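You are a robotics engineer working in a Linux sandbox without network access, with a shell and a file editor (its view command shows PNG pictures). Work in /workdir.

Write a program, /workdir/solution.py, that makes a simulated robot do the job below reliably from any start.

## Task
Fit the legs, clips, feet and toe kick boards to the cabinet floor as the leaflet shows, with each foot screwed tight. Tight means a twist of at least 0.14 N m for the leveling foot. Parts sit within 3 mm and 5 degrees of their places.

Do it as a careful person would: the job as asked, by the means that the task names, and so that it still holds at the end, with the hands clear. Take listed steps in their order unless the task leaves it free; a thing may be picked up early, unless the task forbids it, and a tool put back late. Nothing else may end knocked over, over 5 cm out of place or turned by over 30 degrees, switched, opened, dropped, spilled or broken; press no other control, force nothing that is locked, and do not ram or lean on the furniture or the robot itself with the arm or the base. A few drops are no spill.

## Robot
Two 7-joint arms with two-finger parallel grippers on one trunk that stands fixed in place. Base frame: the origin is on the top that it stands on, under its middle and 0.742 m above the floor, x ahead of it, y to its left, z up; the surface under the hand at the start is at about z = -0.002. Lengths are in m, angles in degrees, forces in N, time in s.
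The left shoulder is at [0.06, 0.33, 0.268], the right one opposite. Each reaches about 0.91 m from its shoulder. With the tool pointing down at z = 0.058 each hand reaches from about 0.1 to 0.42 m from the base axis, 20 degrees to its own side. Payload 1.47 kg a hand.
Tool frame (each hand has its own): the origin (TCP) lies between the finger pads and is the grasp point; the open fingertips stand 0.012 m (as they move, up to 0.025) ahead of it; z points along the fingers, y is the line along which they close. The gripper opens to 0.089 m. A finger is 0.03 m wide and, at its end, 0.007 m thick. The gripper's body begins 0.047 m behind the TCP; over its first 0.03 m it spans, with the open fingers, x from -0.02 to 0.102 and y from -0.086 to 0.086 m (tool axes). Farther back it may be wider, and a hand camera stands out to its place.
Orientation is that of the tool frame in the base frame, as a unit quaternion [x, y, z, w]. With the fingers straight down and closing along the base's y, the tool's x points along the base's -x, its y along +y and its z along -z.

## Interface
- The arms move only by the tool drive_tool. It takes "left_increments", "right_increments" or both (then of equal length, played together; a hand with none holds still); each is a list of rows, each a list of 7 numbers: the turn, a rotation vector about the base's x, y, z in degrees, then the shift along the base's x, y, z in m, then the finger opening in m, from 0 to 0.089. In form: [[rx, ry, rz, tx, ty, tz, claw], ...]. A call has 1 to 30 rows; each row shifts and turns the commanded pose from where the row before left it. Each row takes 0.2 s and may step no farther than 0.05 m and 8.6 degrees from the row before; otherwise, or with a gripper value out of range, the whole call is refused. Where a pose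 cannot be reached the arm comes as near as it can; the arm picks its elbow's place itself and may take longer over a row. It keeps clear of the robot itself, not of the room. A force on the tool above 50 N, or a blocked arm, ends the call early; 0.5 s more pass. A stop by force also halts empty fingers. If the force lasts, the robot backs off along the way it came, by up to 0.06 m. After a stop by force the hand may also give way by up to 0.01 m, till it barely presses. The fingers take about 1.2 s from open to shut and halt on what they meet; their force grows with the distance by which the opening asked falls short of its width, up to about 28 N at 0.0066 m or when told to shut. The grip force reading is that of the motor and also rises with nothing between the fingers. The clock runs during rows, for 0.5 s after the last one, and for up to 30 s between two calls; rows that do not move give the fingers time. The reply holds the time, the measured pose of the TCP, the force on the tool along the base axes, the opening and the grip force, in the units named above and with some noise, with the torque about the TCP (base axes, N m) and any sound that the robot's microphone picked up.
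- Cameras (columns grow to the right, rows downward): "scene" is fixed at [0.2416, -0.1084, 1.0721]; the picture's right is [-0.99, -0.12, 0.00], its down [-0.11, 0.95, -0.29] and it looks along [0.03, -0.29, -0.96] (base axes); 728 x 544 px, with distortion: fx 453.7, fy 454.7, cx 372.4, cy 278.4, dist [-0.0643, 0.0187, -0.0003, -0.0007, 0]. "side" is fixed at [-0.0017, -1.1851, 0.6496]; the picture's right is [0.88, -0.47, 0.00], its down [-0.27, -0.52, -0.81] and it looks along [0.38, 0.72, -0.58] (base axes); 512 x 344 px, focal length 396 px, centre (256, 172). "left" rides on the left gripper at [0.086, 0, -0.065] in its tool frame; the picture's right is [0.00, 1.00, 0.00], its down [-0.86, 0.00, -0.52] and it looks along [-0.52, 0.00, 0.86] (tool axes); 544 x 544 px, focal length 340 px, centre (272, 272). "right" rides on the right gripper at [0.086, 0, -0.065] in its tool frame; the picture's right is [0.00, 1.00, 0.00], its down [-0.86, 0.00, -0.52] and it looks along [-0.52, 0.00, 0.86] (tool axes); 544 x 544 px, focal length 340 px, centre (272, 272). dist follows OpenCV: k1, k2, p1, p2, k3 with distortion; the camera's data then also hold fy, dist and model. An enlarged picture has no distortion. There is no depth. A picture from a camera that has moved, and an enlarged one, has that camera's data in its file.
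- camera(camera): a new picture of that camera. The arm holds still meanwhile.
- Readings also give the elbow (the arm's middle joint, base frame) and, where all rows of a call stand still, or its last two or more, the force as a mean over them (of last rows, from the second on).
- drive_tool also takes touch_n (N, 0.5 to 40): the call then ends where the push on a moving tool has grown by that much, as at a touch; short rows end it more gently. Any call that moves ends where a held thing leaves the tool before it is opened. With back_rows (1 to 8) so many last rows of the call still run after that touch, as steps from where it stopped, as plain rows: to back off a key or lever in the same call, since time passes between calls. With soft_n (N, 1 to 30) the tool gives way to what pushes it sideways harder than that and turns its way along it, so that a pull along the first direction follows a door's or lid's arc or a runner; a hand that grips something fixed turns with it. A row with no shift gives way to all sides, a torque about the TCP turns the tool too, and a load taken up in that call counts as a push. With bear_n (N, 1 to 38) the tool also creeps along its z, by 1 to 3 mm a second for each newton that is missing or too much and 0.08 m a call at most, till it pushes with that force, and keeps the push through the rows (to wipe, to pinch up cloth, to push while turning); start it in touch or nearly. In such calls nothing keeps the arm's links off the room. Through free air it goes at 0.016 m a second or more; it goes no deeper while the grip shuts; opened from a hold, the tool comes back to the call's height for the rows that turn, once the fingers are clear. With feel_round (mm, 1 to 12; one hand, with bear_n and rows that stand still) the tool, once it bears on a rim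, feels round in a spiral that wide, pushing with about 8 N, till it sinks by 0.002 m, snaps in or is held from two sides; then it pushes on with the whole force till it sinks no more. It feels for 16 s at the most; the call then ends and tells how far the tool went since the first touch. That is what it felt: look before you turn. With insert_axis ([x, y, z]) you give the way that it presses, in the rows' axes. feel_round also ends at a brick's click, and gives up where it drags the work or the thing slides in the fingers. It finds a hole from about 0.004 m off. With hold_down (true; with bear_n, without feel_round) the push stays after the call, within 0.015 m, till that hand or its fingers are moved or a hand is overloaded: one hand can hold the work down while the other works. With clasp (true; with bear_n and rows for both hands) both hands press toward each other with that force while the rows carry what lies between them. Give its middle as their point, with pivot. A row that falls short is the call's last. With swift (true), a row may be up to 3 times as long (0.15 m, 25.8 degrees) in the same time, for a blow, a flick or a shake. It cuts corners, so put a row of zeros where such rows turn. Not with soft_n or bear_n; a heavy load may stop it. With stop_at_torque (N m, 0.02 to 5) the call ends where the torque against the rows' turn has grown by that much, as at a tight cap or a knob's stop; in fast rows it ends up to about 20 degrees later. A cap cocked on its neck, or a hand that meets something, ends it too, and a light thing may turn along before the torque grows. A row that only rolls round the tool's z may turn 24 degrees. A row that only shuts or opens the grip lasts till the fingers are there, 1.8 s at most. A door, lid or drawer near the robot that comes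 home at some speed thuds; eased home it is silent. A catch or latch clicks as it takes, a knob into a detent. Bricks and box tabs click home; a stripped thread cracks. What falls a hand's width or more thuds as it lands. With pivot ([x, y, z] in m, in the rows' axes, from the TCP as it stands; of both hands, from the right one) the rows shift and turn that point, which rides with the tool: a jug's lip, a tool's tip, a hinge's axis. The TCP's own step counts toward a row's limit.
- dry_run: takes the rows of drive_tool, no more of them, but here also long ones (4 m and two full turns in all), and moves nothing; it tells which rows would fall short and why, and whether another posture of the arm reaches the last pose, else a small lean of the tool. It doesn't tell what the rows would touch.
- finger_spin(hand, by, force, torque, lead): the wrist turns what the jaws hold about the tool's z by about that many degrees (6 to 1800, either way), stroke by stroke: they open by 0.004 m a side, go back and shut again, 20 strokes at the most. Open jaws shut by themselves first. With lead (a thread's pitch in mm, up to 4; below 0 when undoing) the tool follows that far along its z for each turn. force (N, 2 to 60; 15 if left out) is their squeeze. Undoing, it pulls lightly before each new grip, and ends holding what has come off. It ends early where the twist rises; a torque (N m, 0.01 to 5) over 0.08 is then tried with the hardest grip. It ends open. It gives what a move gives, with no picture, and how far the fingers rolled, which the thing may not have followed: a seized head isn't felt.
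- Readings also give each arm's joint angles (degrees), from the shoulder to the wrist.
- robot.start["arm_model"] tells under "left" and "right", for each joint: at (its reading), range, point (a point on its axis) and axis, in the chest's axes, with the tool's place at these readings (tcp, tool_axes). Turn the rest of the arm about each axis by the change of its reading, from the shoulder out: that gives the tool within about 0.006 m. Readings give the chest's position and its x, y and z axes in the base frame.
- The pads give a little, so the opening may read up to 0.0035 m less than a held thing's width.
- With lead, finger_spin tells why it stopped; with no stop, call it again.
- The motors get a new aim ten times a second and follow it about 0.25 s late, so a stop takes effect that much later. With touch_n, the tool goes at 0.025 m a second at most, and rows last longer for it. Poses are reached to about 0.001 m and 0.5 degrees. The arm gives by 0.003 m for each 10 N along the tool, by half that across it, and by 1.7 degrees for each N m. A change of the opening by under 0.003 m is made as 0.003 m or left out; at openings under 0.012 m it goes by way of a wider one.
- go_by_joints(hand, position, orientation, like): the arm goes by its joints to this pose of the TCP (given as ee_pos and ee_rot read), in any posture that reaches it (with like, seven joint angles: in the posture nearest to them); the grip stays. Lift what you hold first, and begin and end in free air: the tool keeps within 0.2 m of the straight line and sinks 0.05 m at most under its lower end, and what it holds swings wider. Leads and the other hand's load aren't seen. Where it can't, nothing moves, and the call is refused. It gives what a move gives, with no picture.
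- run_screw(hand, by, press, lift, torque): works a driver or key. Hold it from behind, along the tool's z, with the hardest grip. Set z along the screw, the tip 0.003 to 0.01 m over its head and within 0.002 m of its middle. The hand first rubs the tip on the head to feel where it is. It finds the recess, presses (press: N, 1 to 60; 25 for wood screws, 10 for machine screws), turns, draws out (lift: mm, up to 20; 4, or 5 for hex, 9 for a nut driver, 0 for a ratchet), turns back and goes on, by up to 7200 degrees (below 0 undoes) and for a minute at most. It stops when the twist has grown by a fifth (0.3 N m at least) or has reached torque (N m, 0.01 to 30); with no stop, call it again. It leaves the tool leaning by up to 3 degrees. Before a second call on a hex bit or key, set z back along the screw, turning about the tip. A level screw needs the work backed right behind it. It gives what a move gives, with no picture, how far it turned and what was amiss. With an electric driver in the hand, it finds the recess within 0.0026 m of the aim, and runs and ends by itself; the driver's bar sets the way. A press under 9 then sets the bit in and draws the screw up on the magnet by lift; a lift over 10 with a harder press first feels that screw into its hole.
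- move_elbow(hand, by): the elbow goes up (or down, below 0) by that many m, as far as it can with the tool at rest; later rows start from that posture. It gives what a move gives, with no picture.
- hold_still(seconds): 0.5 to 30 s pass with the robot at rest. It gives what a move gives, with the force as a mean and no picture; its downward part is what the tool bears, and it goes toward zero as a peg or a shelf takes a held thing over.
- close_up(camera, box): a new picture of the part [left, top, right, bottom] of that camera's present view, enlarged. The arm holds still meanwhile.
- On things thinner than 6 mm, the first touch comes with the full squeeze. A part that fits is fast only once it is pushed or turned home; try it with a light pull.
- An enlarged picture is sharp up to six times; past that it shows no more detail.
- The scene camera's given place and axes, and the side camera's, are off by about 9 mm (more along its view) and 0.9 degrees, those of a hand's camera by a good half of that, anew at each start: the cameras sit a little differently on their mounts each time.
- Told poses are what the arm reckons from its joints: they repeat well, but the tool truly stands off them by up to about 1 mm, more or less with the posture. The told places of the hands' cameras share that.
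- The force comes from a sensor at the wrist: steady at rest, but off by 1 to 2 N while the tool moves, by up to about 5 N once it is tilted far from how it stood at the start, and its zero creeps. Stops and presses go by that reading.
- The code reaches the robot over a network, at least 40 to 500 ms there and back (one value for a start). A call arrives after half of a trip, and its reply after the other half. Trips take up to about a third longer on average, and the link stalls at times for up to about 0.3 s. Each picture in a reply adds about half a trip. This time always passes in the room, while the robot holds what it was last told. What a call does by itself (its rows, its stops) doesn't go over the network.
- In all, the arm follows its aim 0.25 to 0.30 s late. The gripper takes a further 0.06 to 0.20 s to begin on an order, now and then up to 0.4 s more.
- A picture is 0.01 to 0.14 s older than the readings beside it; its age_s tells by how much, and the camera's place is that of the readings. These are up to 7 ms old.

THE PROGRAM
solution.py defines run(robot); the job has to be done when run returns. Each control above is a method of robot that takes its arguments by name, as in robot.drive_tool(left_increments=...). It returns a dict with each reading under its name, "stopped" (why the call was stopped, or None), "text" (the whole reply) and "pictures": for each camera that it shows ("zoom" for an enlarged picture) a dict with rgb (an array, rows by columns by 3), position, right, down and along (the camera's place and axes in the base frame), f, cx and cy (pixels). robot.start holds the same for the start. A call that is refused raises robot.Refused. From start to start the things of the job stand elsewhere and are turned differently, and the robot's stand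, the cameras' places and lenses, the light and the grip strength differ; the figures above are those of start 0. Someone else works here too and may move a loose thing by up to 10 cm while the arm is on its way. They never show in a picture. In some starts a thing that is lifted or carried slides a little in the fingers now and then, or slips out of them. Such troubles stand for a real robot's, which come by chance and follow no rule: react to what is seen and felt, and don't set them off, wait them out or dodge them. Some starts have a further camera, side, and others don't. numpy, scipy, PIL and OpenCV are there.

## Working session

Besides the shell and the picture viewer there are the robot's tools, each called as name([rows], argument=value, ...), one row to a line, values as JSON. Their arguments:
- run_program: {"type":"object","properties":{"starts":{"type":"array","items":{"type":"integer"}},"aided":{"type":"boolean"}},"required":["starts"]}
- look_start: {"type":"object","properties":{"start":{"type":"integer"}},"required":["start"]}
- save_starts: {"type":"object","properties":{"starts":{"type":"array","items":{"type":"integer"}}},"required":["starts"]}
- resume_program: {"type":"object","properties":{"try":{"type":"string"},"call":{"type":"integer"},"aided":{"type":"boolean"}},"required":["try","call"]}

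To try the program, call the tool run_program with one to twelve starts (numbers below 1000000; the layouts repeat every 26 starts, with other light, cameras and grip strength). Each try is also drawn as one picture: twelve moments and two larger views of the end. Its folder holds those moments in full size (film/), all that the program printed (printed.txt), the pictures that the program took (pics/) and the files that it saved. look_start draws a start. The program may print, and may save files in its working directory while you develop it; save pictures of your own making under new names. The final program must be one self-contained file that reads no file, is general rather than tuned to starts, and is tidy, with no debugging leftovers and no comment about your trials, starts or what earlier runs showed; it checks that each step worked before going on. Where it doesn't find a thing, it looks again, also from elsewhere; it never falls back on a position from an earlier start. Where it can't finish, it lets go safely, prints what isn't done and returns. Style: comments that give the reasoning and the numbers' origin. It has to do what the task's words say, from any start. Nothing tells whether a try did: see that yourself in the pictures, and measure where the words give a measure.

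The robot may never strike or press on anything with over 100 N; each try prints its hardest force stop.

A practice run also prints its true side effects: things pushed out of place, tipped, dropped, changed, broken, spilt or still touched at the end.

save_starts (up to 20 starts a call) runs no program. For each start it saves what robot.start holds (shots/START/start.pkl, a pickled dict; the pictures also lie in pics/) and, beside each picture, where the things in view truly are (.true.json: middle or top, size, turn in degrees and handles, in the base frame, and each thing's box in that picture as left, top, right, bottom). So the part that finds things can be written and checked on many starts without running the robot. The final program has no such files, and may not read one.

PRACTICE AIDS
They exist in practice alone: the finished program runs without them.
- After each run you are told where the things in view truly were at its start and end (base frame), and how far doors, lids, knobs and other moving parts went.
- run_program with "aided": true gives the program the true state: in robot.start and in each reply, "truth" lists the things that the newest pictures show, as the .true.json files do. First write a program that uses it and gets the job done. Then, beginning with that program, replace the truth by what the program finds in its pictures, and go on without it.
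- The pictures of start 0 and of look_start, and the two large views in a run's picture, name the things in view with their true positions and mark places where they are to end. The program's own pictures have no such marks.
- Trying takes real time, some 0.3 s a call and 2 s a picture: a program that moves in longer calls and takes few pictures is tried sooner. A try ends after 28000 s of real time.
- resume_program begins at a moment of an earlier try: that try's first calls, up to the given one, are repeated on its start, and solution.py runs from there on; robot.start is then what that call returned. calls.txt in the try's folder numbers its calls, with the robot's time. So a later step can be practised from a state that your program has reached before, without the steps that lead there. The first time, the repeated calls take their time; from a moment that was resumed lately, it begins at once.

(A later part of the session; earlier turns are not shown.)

```bash
cd /workdir && cat src/40_vision* src/45_scene*
```

```text
# ---------------------------------------------------------------- seeing

# Colours as ranges of log(red / green), log(blue / green) and log(green), less the green mat's:
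# that takes out the light and the camera's cast. Read from pictures of each material.
COLOURS = {'mat': ((-0.10, -0.05, -1.0), (0.05, 0.03, 0.4)),
           'wood': ((0.18, -0.45, -0.8), (0.50, -0.14, 0.8)),
           'black': ((0.13, 0.03, -3.0), (0.25, 0.14, 0.05)),
           'grey': ((0.11, 0.06, -0.1), (0.22, 0.14, 0.5)),
           'white': ((0.12, -0.02, 0.35), (0.25, 0.17, 1.2))}
COLOUR_FADE = np.float32([0.06, 0.05, 0.3])  # Beyond its range a colour fades out over this.
ABOVE = np.array([0, 0, 3000.0])
CORNERS = np.array(list(itertools.product((-1, 1), repeat=3)))


def tones(rgb):
    red, green, blue = cv2.split(np.log(cv2.GaussianBlur(np.float32(rgb), (0, 0), 0.9) + 4))
    # Near the top of the scale (log 259 = 5.55) things are brighter than they read.
    return np.dstack([red - green, blue - green, green + 2 * np.maximum(green - 5.4, 0)])


def faint(brightness):
    """The step in grey levels that counts as half an edge; the grain makes a third of it."""
    return 3 + 0.065 * brightness


def sample(image, pixels):
    """The image at these sub-pixel places (a 2D array of them)."""
    return cv2.remap(image, np.float32(pixels), None, cv2.INTER_LINEAR,
                     borderMode=cv2.BORDER_REPLICATE)


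def told_pose(picture):
    pose = shift(*1000 * np.array(picture['position']))
    axes = np.array([picture['right'], picture['down'], picture['along']]).T
    pose[:3, :3] = Rotation.from_matrix(axes).as_matrix()
    return pose


class Camera:
    """A hand's camera: where it is said to sit, how far it is off that, and how it shows the mat."""

    def __init__(self, picture, tool):
        self.mount = inv(tool) @ told_pose(picture)
        self.error = np.eye(4)
        self.mats = []

    def mat_tone(self, tone):
        """The cast stays the same, but the exposure changes from picture to picture."""
        tone = tone[::4, ::4]
        green = (tone[..., 0] + tone[..., 1] < -0.18) & (tone[..., 0] < -0.06)
        if green.mean() > 0.15 or not self.mats:
            self.mats.append(np.median(tone[green], 0))
        return np.float32([*np.median(self.mats, 0)[:2], self.mats[-1][2]])


class View:
    """A picture, with the robot's own parts (balls) marked in it."""

    def __init__(self, picture, camera, balls):
        self.camera, self.told = camera, told_pose(picture)
        # The told centre counts from the picture's corner, OpenCV from its first pixel's middle.
        self.f, self.centre = picture['f'], np.array([picture['cx'], picture['cy']]) - 0.5
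        self.shape = picture['rgb'].shape[1::-1]
        tone = tones(picture['rgb'])
        self.tone = tone - camera.mat_tone(tone)
        # Grey parts can be just as bright as the mat, so hue gets more weight than brightness.
        mix = np.float32([[0.33, 0.33, 0.33], [1.5, -1.5, 0], [0, -0.8, 0.8]])
        self.image = cv2.GaussianBlur(np.float32(picture['rgb']), (0, 0), 0.7) @ mix.T
        self.balls = balls
        self.mark_robot()

    def mark_robot(self):
        self.robot_depth = np.full(self.tone.shape[:2], 1e4, np.float32)
        pixels, depths = self.project(self.balls[:, :3])
        for i in np.argsort(-depths):
            radius = 1.15 * self.balls[i, 3]
            if depths[i] > 2 * radius and np.abs(pixels[i]).max() < 5000:
                cv2.circle(self.robot_depth, tuple(map(int, pixels[i])),
                           int(radius * self.f / depths[i]), float(depths[i]), -1)

    def pose(self):
        return self.told @ self.camera.error

    def project(self, points):
        pose = self.pose()
        local = (points - pose[:3, 3]) @ pose[:3, :3]
        return local[..., :2] / np.maximum(local[..., 2:], 1) * self.f + self.centre, local[..., 2]

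    def sees(self, points, blocks=()):
        """Which points are in the picture and hidden neither by the robot nor by these blocks."""
        pixels, depths = self.project(points)
        seen = ((pixels > 4) & (pixels < np.subtract(self.shape, 5))).all(1) & (depths > 20)
        if seen.any():
            seen &= depths < sample(self.robot_depth, pixels[None].round())[0]
            eye, middle = self.pose()[:3, 3], points.mean(0)
            line, spread = unit(middle - eye), norm(points - middle, axis=1).max()
            for block in blocks:
                off = block.pose[:3, 3] - eye
                if norm(off - off @ line * line) < spread + norm(block.half):
                    seen &= ~block.hides(points, eye, -0.5)
        return seen

    def likeness(self, colour, pixels=None):
        """From 0 to 1, how well the picture has this colour: all over, or at these places."""
        tone = self.tone if pixels is None else sample(self.tone, pixels)
        low, high = np.float32(COLOURS[colour])
        beyond = np.maximum(low - tone, tone - high) / COLOUR_FADE
        return np.clip(1 - np.maximum(np.maximum(beyond[..., 0], beyond[..., 1]), beyond[..., 2]),
                       0, 1)

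    def outline(self, kind, pose, blocks):
        if not self.sees(apply(pose, kind.skin[::7])).any():
            return (), ()
        points, across = kind.outline(pose, self.pose()[:3, 3])
        seen = self.sees(points, blocks)
        return points[seen], across[seen]

    def evidence(self, kind, known, table):
        """For the coarse search, a small picture and the matrix that projects into it. It holds
        the kind's colour, the heading of level edges (as cosine and sine of twice the angle) and
        a weight, which is 0 on the robot and on what the known things account for."""
        weight = self.robot_depth > 5000
        for thing in known:
            covered = np.zeros(weight.shape, np.uint8)
            for block in thing.blocks():
                pixels, depths = self.project(apply(block.pose, block.half * CORNERS))
                if depths.min() > 10 and block.pose[2, 3] > table:
                    cv2.fillConvexPoly(covered, cv2.convexHull(np.int32(pixels)), 1)
            if kind.colour not in thing.kind.marks and thing.kind is not LEAFLET:
                covered[cv2.dilate(self.likeness(kind.colour), np.ones((7, 7))) > 0.5] = 0
            weight &= cv2.dilate(covered, np.ones((3, 3))) == 0
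        pose = self.pose()
        size = min(int(self.shape[0] * (pose[2, 3] - table) / self.f * 2 / kind.grain), 544)
        scale = size / self.shape[0]
        image, like, weight = (cv2.resize(np.float32(each), None, fx=scale, fy=scale,
                                          interpolation=cv2.INTER_AREA)
                               for each in (self.image, self.likeness(kind.colour), weight))
        f, (cx, cy) = self.f * scale, (self.centre + 0.5) * scale - 0.5
        v, u = np.indices(like.shape, np.float32)[..., None]
        du, dv = cv2.Sobel(image, -1, 1, 0) / 4, cv2.Sobel(image, -1, 0, 1) / 4
        right, down, along = np.complex64(pose[0, :3] + 1j * pose[1, :3])
        edge = ((du * right + dv * down - (du * (u - cx) + dv * (v - cy)) / f * along) ** 2).sum(2)
        edge /= np.abs(edge) + faint(image[..., 0]) ** 2
        return (np.float32(np.dstack([like, edge.real, edge.imag, weight > 0]) * weight[..., None]),
                np.array([[f, 0, cx], [0, f, cy], [0, 0, 1]]) @ inv(pose)[:3])

    def find_edges(self, points, across, colour, reach):
        """For each point: how far across (mm) the picture's edge is, how clear it is (0 to 1)
        and how large a pixel is there. Near edges with the thing's colour inside are preferred."""
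        pixel = self.project(points)[1] / self.f
        reach = np.maximum(reach, 2.5 * pixel)
        count = int(np.clip(np.median(reach / pixel), 5, 30))
        steps = np.arange(-count - 1, count + 2) / count
        offsets = steps * reach[:, None]
        pixels = self.project(points[:, None] + offsets[..., None] * across[:, None])[0]
        # The contrast over two pixels, averaged along the edge to quieten the grain.
        way = unit(pixels[:, -1:] - pixels[:, :1])
        side = 2 * way[..., ::-1] * [1, -1]
        span = way * np.maximum(reach / count / pixel, 1)[:, None, None]
        contrast = norm(sum(sample(self.image, pixels + k * side + span)
                            - sample(self.image, pixels + k * side - span)
                            for k in (-1, 0, 1)), axis=2) / 3
        before, here, after = contrast[:, :-2], contrast[:, 1:-1], contrast[:, 2:]
        weak = faint(sample(self.image, pixels[:, 1:-1])[..., 0])
        clear = (here >= before) * (here > after) * here ** 2 / (here ** 2 + weak ** 2)
        inside = self.likeness(colour, pixels[:, 1:-1] - 1.5 * span)
        pick = (clear * (0.5 + inside) * np.exp(-1.5 * steps[1:-1] ** 2)).argmax(1)
        pick = np.arange(len(points)), pick
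        peak = (before - after)[pick] / (2 * (before + after - 2 * here)[pick] - 1e-6)
        return offsets[:, 1:-1][pick] + np.clip(peak, -1, 1) * reach / count, clear[pick], pixel


def levers(frame, points, across):
    """How far each point goes across its edge for a unit step in each of a frame's six ways."""
    points, across = (points - frame[:3, 3]) @ frame[:3, :3], across @ frame[:3, :3]
    return np.c_[across, np.radians(np.cross(points, across))]


def fit(kind, pose, views, blocks, play, reaches, frame=None, cameras=()):
    """Moves a thing till its edges lie on those in the views (Gauss-Newton), and returns its pose.

    play: how far off it may be in the six ways of `frame` (by default level, at its middle).
    reaches: how far to look for edges in each round.  cameras: their errors are fitted too.
    """
    frame = shift(*Thing(kind, pose).middle()) if frame is None else frame
    # The task gives a hand camera's error as about 5 mm and 0.5 degrees.
    firmness = np.concatenate([play, *[(4, 4, 4, 0.5, 0.5, 0.5)] * len(cameras)]) ** -2.0
    state = np.concatenate([np.zeros(6), *[step_to(np.eye(4), each.error) for each in cameras]])
    in_frame = inv(frame) @ pose
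    for reach in reaches:
        rows, misses, weights, scales = [], [], [], []
        for view in views:
            points, across = view.outline(kind, pose, blocks)
            if len(points) < 8:
                continue
            miss, clear, pixel = view.find_edges(points, across, kind.colour, reach)
            rows.append(np.hstack([levers(frame, points, across),
                                   *[-levers(view.pose(), points, across) * (each is view.camera)
                                     for each in cameras]]))
            misses.append(miss)
            # An edge is found to about a pixel, and the shapes are right to about 0.3 mm.
            weights.append(clear / (pixel ** 2 + 0.3 ** 2))
            scales.append(np.maximum(reach / 3, 0.7 * pixel))
        if not rows:
            break
        rows = np.vstack(rows)
        misses, weights, scales = map(np.concatenate, (misses, weights, scales))
        step = np.zeros(len(state))
        for width in (3, 1.5, 1, 1):  # Edges that disagree with the rest count less and less.
            weighted = rows.T * weights / (1 + ((misses - rows @ step) / scales / width) ** 2) ** 2
            step = np.linalg.solve(weighted @ rows + np.diag(firmness),
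                                   weighted @ misses - firmness * state)
        state += step
        pose = frame @ moved(np.eye(4), state[:6]) @ in_frame
        for camera, error in zip(cameras, state[6:].reshape(-1, 6)):
            camera.error = moved(np.eye(4), error)
    return pose


def edge_match(kind, pose, views, blocks, rough=False):
    """From 0 to 1, how much of the thing's outline the views show in place."""
    slack = kind.grain * (0.75 if rough else 0.25)
    # Edges are summed by their heading, so that one long line doesn't pass for a whole outline.
    # A handful of points proves nothing either, so ten misses are added.
    found, wanted = np.zeros((2, 2)), 5 * np.eye(2)
    for view in views:
        points, across = view.outline(kind, pose, blocks)
        if len(points) >= 8:
            miss, clear, pixel = view.find_edges(points, across, kind.colour, 2 * slack)
            hits = clear * np.exp(-0.5 * (miss / np.maximum(pixel, slack)) ** 2)
            found += across[:, :2].T * hits @ across[:, :2]
            wanted += across[:, :2].T @ across[:, :2]
    return np.sqrt(abs(det(found)) / det(wanted))


def match(kind, pose, views, blocks, rough=False):
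    """From 0 to 1, how well the views show the thing there: edges in place, and colours right."""
    views = [view for view in views if view.sees(apply(pose, kind.skin[::7])).any()]
    shares = []
    for colour in kind.marks:
        values = []
        for view in views:
            marks = kind.tops(colour, pose, view.pose()[:3, 3])
            marks = marks[view.sees(marks, blocks)]
            if len(marks):
                values.extend(view.likeness(colour, view.project(marks[None])[0])[0])
        shares += [np.mean(values)] if values else []
    return edge_match(kind, pose, views, blocks, rough) * np.mean(shares or [0])


def guesses(kind, views, known, table, area):
    """For each way that a kind of thing can lie, its likeliest poses in an area (two corners).

    The views are laid over each other on level planes. On the plane through a real edge or top
    face they agree, and there the thing's outline is tried at each place and heading.
    """
    grain = kind.grain
    rim = int(kind.size * 0.75 / grain) + 2
    low = np.array(area[0]) - rim * grain
    nx, ny = (np.subtract(area[1], area[0]) / grain).astype(int) + 1
    evidence = [view.evidence(kind, known, table) for view in views]

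    @functools.cache
    def plane(level):
        grid = np.array([[grain, 0, low[0]], [0, grain, low[1]],
                         [0, 0, table + level * grain], [0, 0, 1]])
        *sums, weight = cv2.split(sum(
            cv2.warpPerspective(image, lens @ grid, (nx + 2 * rim, ny + 2 * rim),
                                flags=cv2.INTER_LINEAR | cv2.WARP_INVERSE_MAP)
            for image, lens in evidence))
        return np.array(sums) / (weight + 0.5)

    def at(points):
        for i, j, level in np.round(points / grain).astype(int) + [rim, rim, 0]:
            yield plane(level)[:, j:j + ny, i:i + nx]

    for rest in kind.rests:
        points, across = kind.outline(rest, ABOVE)
        tops = kind.tops(kind.colour, rest, ABOVE)[:24]
        some = np.random.default_rng(0).permutation(len(points))[:70]
        period = 360 / kind.spins if abs(rest[2, 2]) > 0.99 else 360
        best, best_yaw = np.zeros((2, ny, nx), np.float32)
        for yaw in np.arange(0, period, np.degrees(3 * grain / kind.size)):
            spin = turn('z', yaw)
            angles = np.float32(2 * (np.arctan2(across[some, 1], across[some, 0]) + np.radians(yaw)))
            edges = sum(cell[1] * np.cos(angle) + cell[2] * np.sin(angle)
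                        for cell, angle in zip(at(apply(spin, points[some])), angles)) / len(some)
            score = edges * sum(cell[0] for cell in at(apply(spin, tops))) / len(tops)
            best_yaw[score > best] = yaw
            best = np.maximum(best, score)
        peaks = np.argwhere((best == cv2.dilate(best, np.ones((7, 7)))) & (best > 0.04))
        yield [shift(area[0][0] + i * grain, area[0][1] + j * grain, table)
               @ turn('z', float(best_yaw[j, i])) @ rest
               for j, i in peaks[np.argsort(-best[tuple(peaks.T)])[:80]]]
# ---------------------------------------------------------------- what is where

# What stands on the table at the robot's own place, sized from pictures: the camera pole with
# its foot and bracket, and each arm's flange and cable plug.
FIXTURES = [cylinder(104, -20, 48, -5), box(185, 56, -20, 104, -30),
            cylinder(46, 0, 1000).at(shift(-8, 0, 100) @ turn('y', -11.7))]
FIXTURES += [block for y in (-330, 330)
             for block in (cylinder(128, -20, 25, 60, y), box(70, 70, -20, 110, -5, y))]

IN_REACH = (-70, -1200), (560, 1200)  # As far as the arms get with the tool down.
SPREAD = 640  # The work mat reaches this far to either side of the cabinet floor.
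CONVINCING = 0.3  # Real things match by 0.4 to 0.8, chance likenesses by less than this.
ON_TABLE = 1, 1, 0, 0, 0, 1  # In which of the six ways a thing on the table can be off.


class Scene:
    """The things on the table, as last seen."""

    def __init__(self):
        self.things = []
        self.table = 0.0
        self.floor = self.mat = None
        self.unseen = [box(600, 2400, 0, 275, 740)]  # Room for leaflets, till they are found.

    def all(self, kind):
        return [thing for thing in self.things if thing.kind is kind]

    def loose(self, kind):
        return [thing for thing in self.all(kind) if thing.seat is None]

    def free_seats(self, kind):
        return [seat for seat in SEATS[kind]
                if not any(thing.seat is seat for thing in self.things)]

    def blocks(self, *without):
        return FIXTURES + self.unseen + [block for thing in self.things if thing not in without
                                         for block in thing.blocks()]

    def obstacles(self, *without):
        return self.blocks(*without) + [box(3000, 3000, -99, self.table - 1)]

    def skyline(self, *without, top=np.inf):
        """What long moves avoid: also the height of a board all over, since things get moved."""
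        return self.blocks(*without) + [box(3000, 3000, -99, min(self.table + 100, top))]

    def area(self):
        """Two corners of the part of the table that goes with the cabinet floor."""
        return np.clip(square(self.floor.middle(), SPREAD), *IN_REACH)

    def height(self, thing):
        """How far a part that is set in stands above its seat."""
        return thing.pose[2, 3] - self.floor.pose[2, 3] - thing.seat[2, 3]

    def forget(self, thing):
        """Drops a thing, and with a fitted one those that were on top of it."""
        self.things = [other for other in self.things if other is not thing and (
            thing.seat is None or other.seat is None or other.seat[2, 3] < thing.seat[2, 3]
            or not np.allclose(other.seat[:2, 3], thing.seat[:2, 3]))]

    def move(self, thing, pose):
        for fitted in self.things if thing is self.floor else ():
            if fitted.seat is not None:
                fitted.pose = pose @ inv(thing.pose) @ fitted.pose
        thing.pose = pose

    def confirm(self, thing, views):
        """Whether the views show a thing about where it was; if so, its pose is updated."""
        kind, blocks = thing.kind, self.blocks(thing)
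        if thing.seat is None:
            score, pose = settle(kind, thing.pose, views, blocks)
        else:
            score, pose = settle_over(kind, self.floor.pose @ thing.seat, views, blocks)
        if score > CONVINCING:
            self.move(thing, pose)
            if pose[2, 2] < 0:
                thing.seat, thing.home = None, False
            thing.home = thing.home and self.height(thing) < 4.5  # Heights are seen to 2 mm.
        # Fitted parts hide and shade each other, and one that was felt home needs less proof.
        return score > CONVINCING / (1 + thing.home)

    def sightings(self, thing, views):
        """How many of the views are near enough to a thing, and would show most of its top."""
        tops = thing.kind.tops(thing.kind.colour, thing.pose, thing.pose[:3, 3] + ABOVE)
        return sum(view.sees(tops, self.blocks(thing)).mean() > 0.6
                   for view in views if apart(view.pose(), thing.pose) < 600)

    def refresh(self, views, area):
        """Drops what the views ought to show and don't, and searches for all that is missing."""
        floor = self.floor
        if not self.confirm(floor, views) and self.sightings(floor, views) > 1:
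            for pose in next(guesses(FLOOR, views, [], self.table, square(floor.middle(), 150)))[:1]:
                score, pose = settle(FLOOR, pose, views, FIXTURES)
                if score > CONVINCING:
                    self.move(floor, pose @ turn('z', 180 * (pose[:, 0] @ floor.pose[:, 0] < 0)))
        for thing in list(self.things):
            # A fitted clip is mostly hidden, but it can go nowhere without its leg.
            stays = thing.kind in (FLOOR, LEAFLET) or (thing.kind is CLIP and thing.home)
            if not stays and self.sightings(thing, views) > 1 and not self.confirm(thing, views):
                self.forget(thing)
        for kind in SEATS:
            for seat in self.free_seats(kind):
                thing = Thing(kind, floor.pose @ seat)
                thing.seat = seat
                if len(self.all(kind)) < kind.count and self.confirm(thing, views):
                    self.things.append(thing)
        for kind in BOARD, STAND, HOLDER, LEG, CLIP, FOOT:
            self.search(kind, views, area)
        for kind in SEATS:
            self.search(kind, views, square(floor.middle(), 160), level=18)

    def complete(self):
        return all(len(self.all(kind)) == kind.count for kind in SEATS)

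    def taken(self, kind, pose):
        """Whether a known thing is already where this one would be."""
        tops = kind.tops(kind.colour, pose, pose[:3, 3] + ABOVE)
        alike = [block for thing in self.all(kind) for block in thing.blocks()]
        return (np.mean(clearance(tops[:, None], np.zeros(1), self.blocks()) < 2) > 0.3
                or np.mean(clearance(apply(pose, kind.skin)[:, None], np.zeros(1), alike) < 1) > 0.05)

    def search(self, kind, views, area, level=0):
        """Adds the things of a kind that the views show and that aren't known yet."""
        missing = kind.count - len(self.all(kind))
        found = []
        for poses in guesses(kind, views, self.things, self.table + level, area) if missing else ():
            poses = [pose for pose in poses if not self.taken(kind, pose)][:15]
            poses.sort(key=lambda pose: -match(kind, pose, views, self.blocks(), rough=True))
            for pose in poses[:missing + 2]:
                best = settle(kind, pose, views, self.blocks())
                for twin in kind.twins if best[0] > CONVINCING / 2 else ():
                    other = best[1] @ twin
                    if apply(other, kind.skin)[:, 2].min() > self.table - 5:
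                        best = max(best, settle(kind, other, views, self.blocks()), key=first)
                found.append(best)
        for score, pose in sorted(found, key=first, reverse=True):
            if (score > CONVINCING and len(self.all(kind)) < kind.count
                    and not self.taken(kind, pose)):
                self.things.append(Thing(kind, pose))
        if 0 < kind.count - len(self.all(kind)) < missing:
            self.search(kind, views, area, level)  # Clear finds may have crowded out faint ones.


def right_way_round(pose, views, blocks):
    """A leg's pose, turned end for end if the views show that its hole is at the other end."""
    ring = turn('z', np.arange(0, 360, 45))[:, :3, 0]
    face = np.vstack([5 * ring, 12 * ring / np.abs(ring).max(1, keepdims=True)]) + [0, 0, 85]

    def holes(end):
        points = apply(end, face)
        for view in views:
            sight = view.pose()[:3, 3] - points[0]
            # The 16 mm hole has to span 3.5 pixels. In log brightness it is then darker than the
            # face round it by 0.3 and more, the middle of a plain end by 0.15 at most.
            if (16 * view.f * sight @ end[:3, 2] > 3.5 * sight @ sight
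                    and view.sees(points, blocks).all()):
                tone = sample(view.tone, view.project(points[None])[0])[0, :, 2]
                yield min(np.median(tone[8:]) - np.percentile(tone[:8], 30), 0.5) - 0.22

    return max(pose, pose @ shift(z=85) @ turn('y', 180), key=lambda end: sum(holes(end)))


def settle(kind, pose, views, blocks):
    """From a rough pose on the table to the best one near it; returns its match first."""
    reaches = kind.grain * np.array([2, 1.5, 1, 0.5, 0.3])
    pose = fit(kind, pose, views, blocks, 3 * np.array(ON_TABLE) + 0.003, reaches)
    if kind is LEG:
        pose = right_way_round(pose, views, blocks)
    score = match(kind, pose, views, blocks)
    if kind in SEATS and score > CONVINCING / 2 and len(views) > 2:
        # A part may lean on something. With three more ways to fit it always matches a bit better.
        leaning = fit(kind, pose, views, blocks, [3] * 6, reaches[1:])
        better = match(kind, leaning, views, blocks)
        if better > 1.15 * score:
            return better, leaning
    return score, pose


def settle_over(kind, seated, views, blocks):
    """The same for a part in its seat, or anywhere on the straight way into it."""
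    pose = max((seated @ shift(z=height) for height in range(0, ENTRY[kind], 4)),
               key=lambda pose: match(kind, pose, views, blocks, rough=True))
    pose = fit(kind, pose, views, blocks, (0.3, 0.3, 1, 0.003, 0.003, 1), (5, 3, 2, 1, 1))
    if kind is LEG:
        pose = right_way_round(pose, views, blocks)
    return match(kind, pose, views, blocks), pose


def square(point, half):
    return point[:2] - half, point[:2] + half
```

```bash
cd /workdir && cat src/50_motion* src/60_looking*
```

```text
# ---------------------------------------------------------------- moving

# The least clearances. The tool reaches a pose to 1 mm and things are located to about 1 mm; the
# elbow gets only to within some degrees of the posture asked; and the robot refuses to bring a
# hand any nearer to its own links.
HAND_ROOM, ARM_ROOM, SELF_ROOM = 2.5, 15.0, 12.0
TRAVEL_ROOM = 22.0  # Extra on long moves, which cut corners.
# The arms' columns as the robot reckons them, sized from where dry_run refuses to go.
COLUMNS = [cylinder(*size, 60, y) for y in (-330, 330)
           for size in ((116, 0, 300), (143, 34, 100), (126, 100, 160))]


def elbow_up(postures):
    """Postures with the elbow low, at the side or behind, are hard to get into and out of."""
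    return (np.abs(postures[:, 2]) < 70) & (postures[:, 1] > -80)


class Mover:
    """Moves the arms clear of the things in the scene; the robot itself doesn't."""

    def __init__(self, robot, scene):
        self.robot, self.scene = robot, scene
        self.arms = [Arm('right', -1), Arm('left', 1)]
        self.busy = self.arms[0]  # The one that moved last.
        self.random = np.random.default_rng(0)
        for arm in self.arms:
            arm.read(robot.start)

    def other(self, arm):
        return self.arms[arm is self.arms[0]]

    def call(self, control, **arguments):
        try:
            reply = getattr(self.robot, control)(**arguments)
        except self.robot.Refused as refusal:
            raise Refusal(f'{control} was refused: {refusal}') from None
        for arm in self.arms if 'left_ee_pos' in reply else ():
            arm.read(reply)
        for arm in self.arms:
            if arm.held and arm.width < arm.grip.width / 2:
                lost, arm.held = arm.held, None
                self.scene.things.remove(lost)
                raise Setback(f'a {lost.kind.name} slipped out of the fingers')
            if arm.held:
                arm.held.pose = arm.tool @ inv(arm.grip.tool)
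        return reply

    def drive(self, arm, *ends, pace=25.0, swing=8.0, **guards):
        """Straight tool moves through these poses, `pace` mm or `swing` degrees a row at most.
        Returns whether one of the guards (options of drive_tool) ended them."""
        rows = []
        for start, end in zip((arm.tool, *ends), ends):
            step = step_to(start, end)
            count = int(max(norm(step[:3]) / pace, norm(step[3:]) / swing) - 1e-6) + 1
            rows += [np.r_[step[3:] / count, step[:3] / count / 1000, arm.opening / 1000]] * count
        for i in range(0, len(rows), 30):
            increments = {f'{arm.name}_increments': np.round(rows[i:i + 30], 6).tolist()}
            stopped = self.call('drive_tool', **increments, **guards)['stopped']
            if stopped and not guards:
                raise Setback(stopped)
            if stopped:
                return True
        return False

    def rise(self, arm, height, **options):
        return self.drive(arm, shift(z=height) @ arm.tool, **options)

    def lift_clear(self, arm):
        """Goes straight up till the hand and its load are above all things on the table."""
        height = self.scene.table + 150 - apply(arm.tool, arm.load()[:, :3])[:, 2].min()
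        if self.room(arm, arm.joints, arm.load(), self.scene.unseen) < 0:
            height = max(height, 60)
        if height > 0:
            self.rise(arm, height, pace=12)

    def roll(self, arm, angle, **options):
        """Turns the tool about the upright through it, anticlockwise from above."""
        count = int(np.ceil(abs(angle) / options['swing']))
        return self.drive(arm, *[moved(arm.tool, [0, 0, 0, 0, 0, angle * (i + 1) / count])
                                 for i in range(count)], **options)

    def fingers(self, arm, opening):
        arm.opening = opening
        self.drive(arm, arm.tool)

    def room(self, arm, postures, balls, blocks, now=False):
        """For each posture, the clearance to spare with these balls in the hand. The other arm is
        taken as it stands `now`, or else as parked."""
        frames = arm.frames(postures)
        hand = apply(frames[:, 6], balls[:, :3]), balls[:, 3]
        other = self.other(arm)
        there = other.frames(other.joints if now else other.parked)
        other_balls = hand_balls(WIDEST)[::3]
        other_hand = apply(there[:, 6], other_balls[:, :3]), other_balls[:, 3]
        links = arm.shells(frames, range(1, 6))
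        wrist, shoulder = arm.shells(frames, (4, 5)), arm.shells(frames, (0, 1))
        own = np.min([clearance(*hand, COLUMNS),
                      ball_gap(*hand, *arm.shells(frames, range(1, 5))),
                      ball_gap(*wrist, *shoulder) - SELF_ROOM,
                      ball_gap(*hand, *other.shells(there)) - FAR / 2,
                      ball_gap(*links, *other.shells(there)) - FAR,
                      ball_gap(*links, *other_hand) - FAR], 0)
        return np.min([own - SELF_ROOM, clearance(*links, blocks) - ARM_ROOM,
                       clearance(*hand, blocks) - HAND_ROOM], 0)

    def room_to(self, arm, tool):
        """The clearance to spare at the end of a straight move from where the arm is."""
        path = arm.follow(arm.joints, tool)
        if path is None:
            return -FAR
        return self.room(arm, path[-1], hand_balls(arm.width), self.scene.obstacles(arm.held))[0]

    def reach(self, arm, poses, balls, blocks):
        """A joint path for a straight move from the first pose to the last, and the clearance that
        it has to spare; or None. It is worked out backward, since the end is the tight part."""
        postures = arm.postures(poses[-1])
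        postures = postures[elbow_up(postures)]
        # With joints 3 and 5 near zero the elbow is highest and the wrist far from its stops.
        strain = (np.abs(postures) @ [0.05, 0, 0.3, 0, 0.1, 0, 0]
                  + np.maximum(np.abs(postures[:, [3, 6]]) - [172, 150], 0) @ [3, 1])
        for batch in np.array_split(np.argsort(strain), len(strain) // 50 + 1):
            room = self.room(arm, postures[batch], balls, blocks) if len(batch) else batch
            order = np.argsort(strain[batch] - 2 * np.minimum(room, TRAVEL_ROOM))
            for posture in postures[batch[order[room[order] >= 0]]][:20:4]:
                path = arm.follow(posture, poses[0])
                spare = -1 if path is None else self.room(arm, path, balls, blocks).min()
                if (spare >= 0 and elbow_up(path).all()
                        and all(np.abs(path[-1] - each).max() > 15 for each in arm.refused)):
                    return path[::-1], spare
        return None

    def route(self, arm, goal, straight):
        """The postures to pass on the way to `goal`: none if it may go `straight` and can, else the
        shortest clear chain through random ones round both ends, most with the hand higher up."""
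        balls = arm.load()
        lowest = apply(arm.frames([arm.joints, goal])[:, 6], balls[:, :3])[..., 2].min()
        blocks = self.scene.skyline(arm.held, top=lowest - TRAVEL_ROOM)
        start = arm.joints
        nodes = start + self.random.choice([0, 0.5, 1], (240, 1)) * (goal - start)
        nodes += (self.random.normal([0, -15, 0, -25, 0, 35, 0], [20, 20, 10, 25, 20, 25, 40],
                                     nodes.shape) * self.random.uniform(0.2, 1.2, (240, 1)))
        nodes = np.clip(nodes, LOWEST + 10, HIGHEST - 10)
        downward = arm.frames(nodes)[:, 6, 2, 2] < -0.5
        room = functools.partial(self.room, arm, balls=balls, blocks=blocks, now=True)
        ends = room([start, goal])

        def clear(a, b):
            way = np.linspace(a, b, int(np.abs(b - a).max() / 3) + 2)
            # A tight end is left gradually: a quarter mm more for each degree away from it.
            needed = [spare - 3 + np.abs(way - end).max(1) / 4
                      for end, spare in zip((start, goal), ends)]
            return (room(way) >= np.minimum(np.min(needed, 0), TRAVEL_ROOM)).all()

        if straight and clear(start, goal):
            return [goal]
        roomy = room(nodes) > min(TRAVEL_ROOM, ends.min() + 10)
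        nodes = np.vstack([start, goal, nodes[downward & roomy]])
        # A stop on the way takes as long as 40 degrees of travel.
        costs = np.abs(nodes[:, None] - nodes).max(2) + 40
        costs[0, 1] = costs[1, 0] = np.inf
        checked = set()
        while len(checked) < 400:
            before = dijkstra(costs, indices=1, return_predecessors=True)[1]
            chain = [0]
            while chain[-1] > 1 or len(chain) == 1:
                chain.append(before[chain[-1]])
            if chain[-1] < 0:
                break
            for a, b in zip(chain, chain[1:]):
                if (a, b) not in checked:
                    checked.add((a, b))
                    if not clear(nodes[a], nodes[b]):
                        costs[a, b] = costs[b, a] = np.inf
                        break
            else:
                return list(nodes[chain[1:]])
        return None

    def swing_through(self, arm, stops):
        """Goes by the joints through these postures; False if the robot refuses one."""
        while stops:
            tools = arm.frames(np.linspace(arm.joints, stops[0], 9))[:, 6]
            way = tools[:, :3, 3]
            # go_by_joints takes another way if the tool strays 200 mm or sags 50 mm on this one.
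            strays = norm(np.cross(way - way[0], unit(way[-1] - way[0])), axis=1).max()
            if strays > 150 or way[:, 2].min() < way[[0, -1], 2].min() - 35:
                stops.insert(0, (arm.joints + stops[0]) / 2)
                continue
            try:
                reply = self.call(
                    'go_by_joints', hand=arm.name, position=(way[-1] / 1000).tolist(),
                    orientation=Rotation.from_matrix(tools[-1, :3, :3]).as_quat().tolist(),
                    like=(stops.pop(0) * arm.signs).tolist())
            except Refusal:
                return False
            if reply['stopped']:
                raise Setback(reply['stopped'])
        return True

    def travel(self, arm, goal):
        """Brings an arm to a posture, with whatever its hand holds. The arms take turns."""
        if goal is not arm.parked:
            self.park(self.other(arm))
        self.busy = arm
        for attempt in range(6):
            stops = self.route(arm, goal, straight=not attempt)
            if stops and self.swing_through(arm, stops):
                self.call('hold_still', seconds=0.5)  # The arm is not quite at rest yet.
                return
        arm.refused.append(goal)
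        raise Refusal(f'the {arm.name} arm has no clear way')

    def park(self, arm):
        if apart(arm.tool, arm.frames(arm.parked)[0, 6]) > 20:
            self.travel(arm, arm.parked)
# ---------------------------------------------------------------- looking

# Places for the hand cameras (x, y, z) with the tool's yaw and lean. Between them they show all
# that the arms can reach from at least three sides, also behind boards and beside the arms' feet.
STATIONS = {
    'right': [(110, -660, 430, -90, 20), (330, -770, 450, -130, 20), (320, -610, 420, 170, 20),
              (540, -640, 520, -100, 20), (520, -380, 520, -20, 20), (320, -460, 420, 0, 15),
              (320, -290, 420, 70, 20), (320, -120, 420, 150, 20), (170, -90, 430, 90, 15)],
    'left': [(300, 450, 450, 20, 20), (500, 270, 520, 90, 20), (330, 200, 420, 0, 15),
             (170, 90, 430, -90, 15), (320, 40, 420, -170, 20), (480, -40, 520, -90, 20),
             (290, -200, 430, -10, 20)]}
# Further ones for work that lies far out to a side, given for the left.
OUTPOSTS = [(330, 900, 430, 30, 20), (190, 1030, 420, 90, 15), (60, 900, 420, 160, 20)]


class Watcher:
    """Keeps the scene up to date. Only the hand cameras are used: they show finer detail than the
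    fixed ones, and their errors can be measured by turning them."""

    def __init__(self, scene, mover):
        self.mover, self.scene = mover, scene
        self.cameras = {arm: Camera(mover.robot.start['pictures'][arm.name], arm.tool)
                        for arm in mover.arms}

    def picture(self, arm):
        picture = self.mover.call('camera', camera=arm.name)['pictures'][arm.name]
        return View(picture, self.cameras[arm],
                    np.vstack([each.balls() for each in self.mover.arms]))

    def visit(self, arm, tools):
        """The views with the tool at those of these poses that it can get to."""
        views = []
        for tool in tools:
            found = self.mover.reach(arm, [tool], arm.load(), self.scene.skyline(arm.held))
            if found:
                with contextlib.suppress(Refusal):
                    self.mover.travel(arm, found[0][0])
                    views.append(self.picture(arm))
        return views

    def call_at(self, arm, stations):
        back = shift(*-self.cameras[arm].mount[:3, 3])
        return self.visit(arm, [shift(x, y, z) @ down(yaw, lean) @ back
                                for x, y, z, yaw, lean in stations])

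    def sweep(self):
        """Views of the table in front of the robot."""
        return [view for arm in self.mover.arms[::-1]
                for view in self.call_at(arm, STATIONS[arm.name])]

    def outskirts(self):
        """Views of the work mat's end, if it lies beyond what a sweep shows well."""
        y = self.scene.floor.pose[1, 3]
        arm = self.mover.arms[int(y > 0)]
        return self.call_at(arm, [np.multiply(outpost, [1, arm.side, 1, arm.side, 1])
                                  for outpost in OUTPOSTS if outpost[1] < abs(y) + SPREAD - 100])

    def map_mat(self, views):
        """Points on the table, each with how far the work mat reaches all round it. What shows in
        another colour, and isn't a part, may be tape or someone else's."""
        (_, right), (far, left) = self.scene.area()
        points = np.dstack(np.mgrid[40:far:10, right:left:10, 0:1]) + [0, 0, self.scene.table]
        flat = points.reshape(-1, 3)
        mat = sum(view.likeness('mat', view.project(points)[0]).ravel() * view.sees(flat)
                  for view in views) > 1.5
        parts = [block for kind in SEATS for part in self.scene.all(kind) for block in part.blocks()]
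        mat |= clearance(flat[:, None], np.zeros(1), parts) < 20
        depth = distance_transform_edt(np.pad(mat.reshape(points.shape[:2]), 1), 10)[1:-1, 1:-1]
        return np.c_[flat, depth.ravel()]

    def around(self, arm, point, distance, count):
        """Views of a point from up to `count` sides that differ as much as they can."""
        # The point comes above the picture's middle, where the fingers don't hide it.
        ahead = apply(self.cameras[arm].mount, distance * np.array([0, -0.25, 1]))[0]
        options = []
        for lean, yaw in itertools.product((0, -20), range(0, 360, 30)):
            tool = shift(*point) @ down(yaw, lean) @ shift(*-ahead)
            found = self.mover.reach(arm, [tool], arm.load(), self.scene.skyline(arm.held))
            if found and found[1] > TRAVEL_ROOM / 2:
                options.append((found[0][0, 6], tool))
        chosen = options[:1]
        while len(chosen) < min(count, len(options)):
            chosen.append(max(options, key=lambda option: min(
                norm(step_to(option[1], tool)[3:]) for _, tool in chosen)))
        chosen.sort(key=first, reverse=bool(arm.joints[6] > 0))
        return self.visit(arm, [tool for _, tool in chosen])

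    def look_again(self, point):
        """Looks round a point and then, if a part is still missing, at the whole table."""
        views = []
        for arm in sorted(self.mover.arms, key=lambda arm: norm(arm.tool[:3, 3] - point)):
            if len(views) < 3:
                views += self.around(arm, point, 400, 4)
        if views:
            self.scene.refresh(views, square(point, 260))
        if not self.scene.complete():
            self.scene.refresh(views + self.outskirts() + self.sweep(), self.scene.area())

    def feel_table(self):
        """The table's height, from a touch on the bare middle of the 18 mm cabinet floor."""
        floor = self.scene.floor
        for arm, yaw in itertools.product(self.mover.arms, range(0, 360, 30)):
            tool = floor.pose @ shift(z=18 + fingertip(0)) @ down(yaw)
            found = self.mover.reach(arm, [shift(z=140) @ tool, shift(z=18) @ tool], hand_balls(0),
                                     self.scene.obstacles())
            if found and found[1] > TRAVEL_ROOM / 2:
                self.mover.travel(arm, found[0][0])
                arm.opening = 0
                self.mover.drive(arm, shift(z=18) @ tool, pace=15)
                if not self.mover.rise(arm, -36, pace=2, touch_n=3):
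                    raise Setback('the cabinet floor was not felt where it was seen')
                height = arm.tool[2, 3] - fingertip(0) - 18
                self.mover.rise(arm, 140)
                self.mover.fingers(arm, WIDEST)
                return height
        raise Setback('the cabinet floor is out of reach')

    def calibrate(self, views):
        """Fits the cabinet floor and both cameras' errors at once: no other errors make one pose
        agree with views from all sides."""
        floor = self.scene.floor
        floor.pose = fit(FLOOR, floor.pose, views, FIXTURES, (20, 20, 0.003, 0.003, 0.003, 5),
                         (16, 12, 8, 5, 3, 2, 1, 1), cameras=list(self.cameras.values()))
        self.scene.table = floor.pose[2, 3]

    def survey(self):
        """Finds the cabinet floor, the cameras' errors, the table's height and all the things."""
        scene = self.scene
        views = self.sweep()
        rough = next(guesses(FLOOR, views, [], scene.table, IN_REACH))
        if not rough:
            raise Setback('the cabinet floor is not to be seen')
        scene.floor = Thing(FLOOR, rough[0])
        scene.things = [scene.floor]
        self.calibrate(views)
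        views += self.outskirts()
        for arm in self.mover.arms[::-1]:
            views += self.around(arm, scene.floor.middle(), 290, 4)
        # A camera that sits higher on the hand looks just like a lower table; a touch tells which.
        scene.floor.pose[2, 3] = self.feel_table()
        self.calibrate(views)
        if match(FLOOR, scene.floor.pose, views, FIXTURES) < CONVINCING:
            raise Setback('the views of the cabinet floor do not agree')
        for view in views:
            view.mark_robot()
        scene.unseen = []
        # Leaflets are propped up in a row behind the work. It goes on out of sight to the left.
        scene.search(LEAFLET, views, ((400, -1100), (800, 900)))
        scene.unseen = [box(600, 800, 0, 275, 740, 860 + max(scene.floor.pose[1, 3] - 50, 0))]
        for kind in BOARD, STAND, HOLDER, LEG, CLIP, FOOT:
            scene.search(kind, views, scene.area())
        scene.mat = self.map_mat(views)
```

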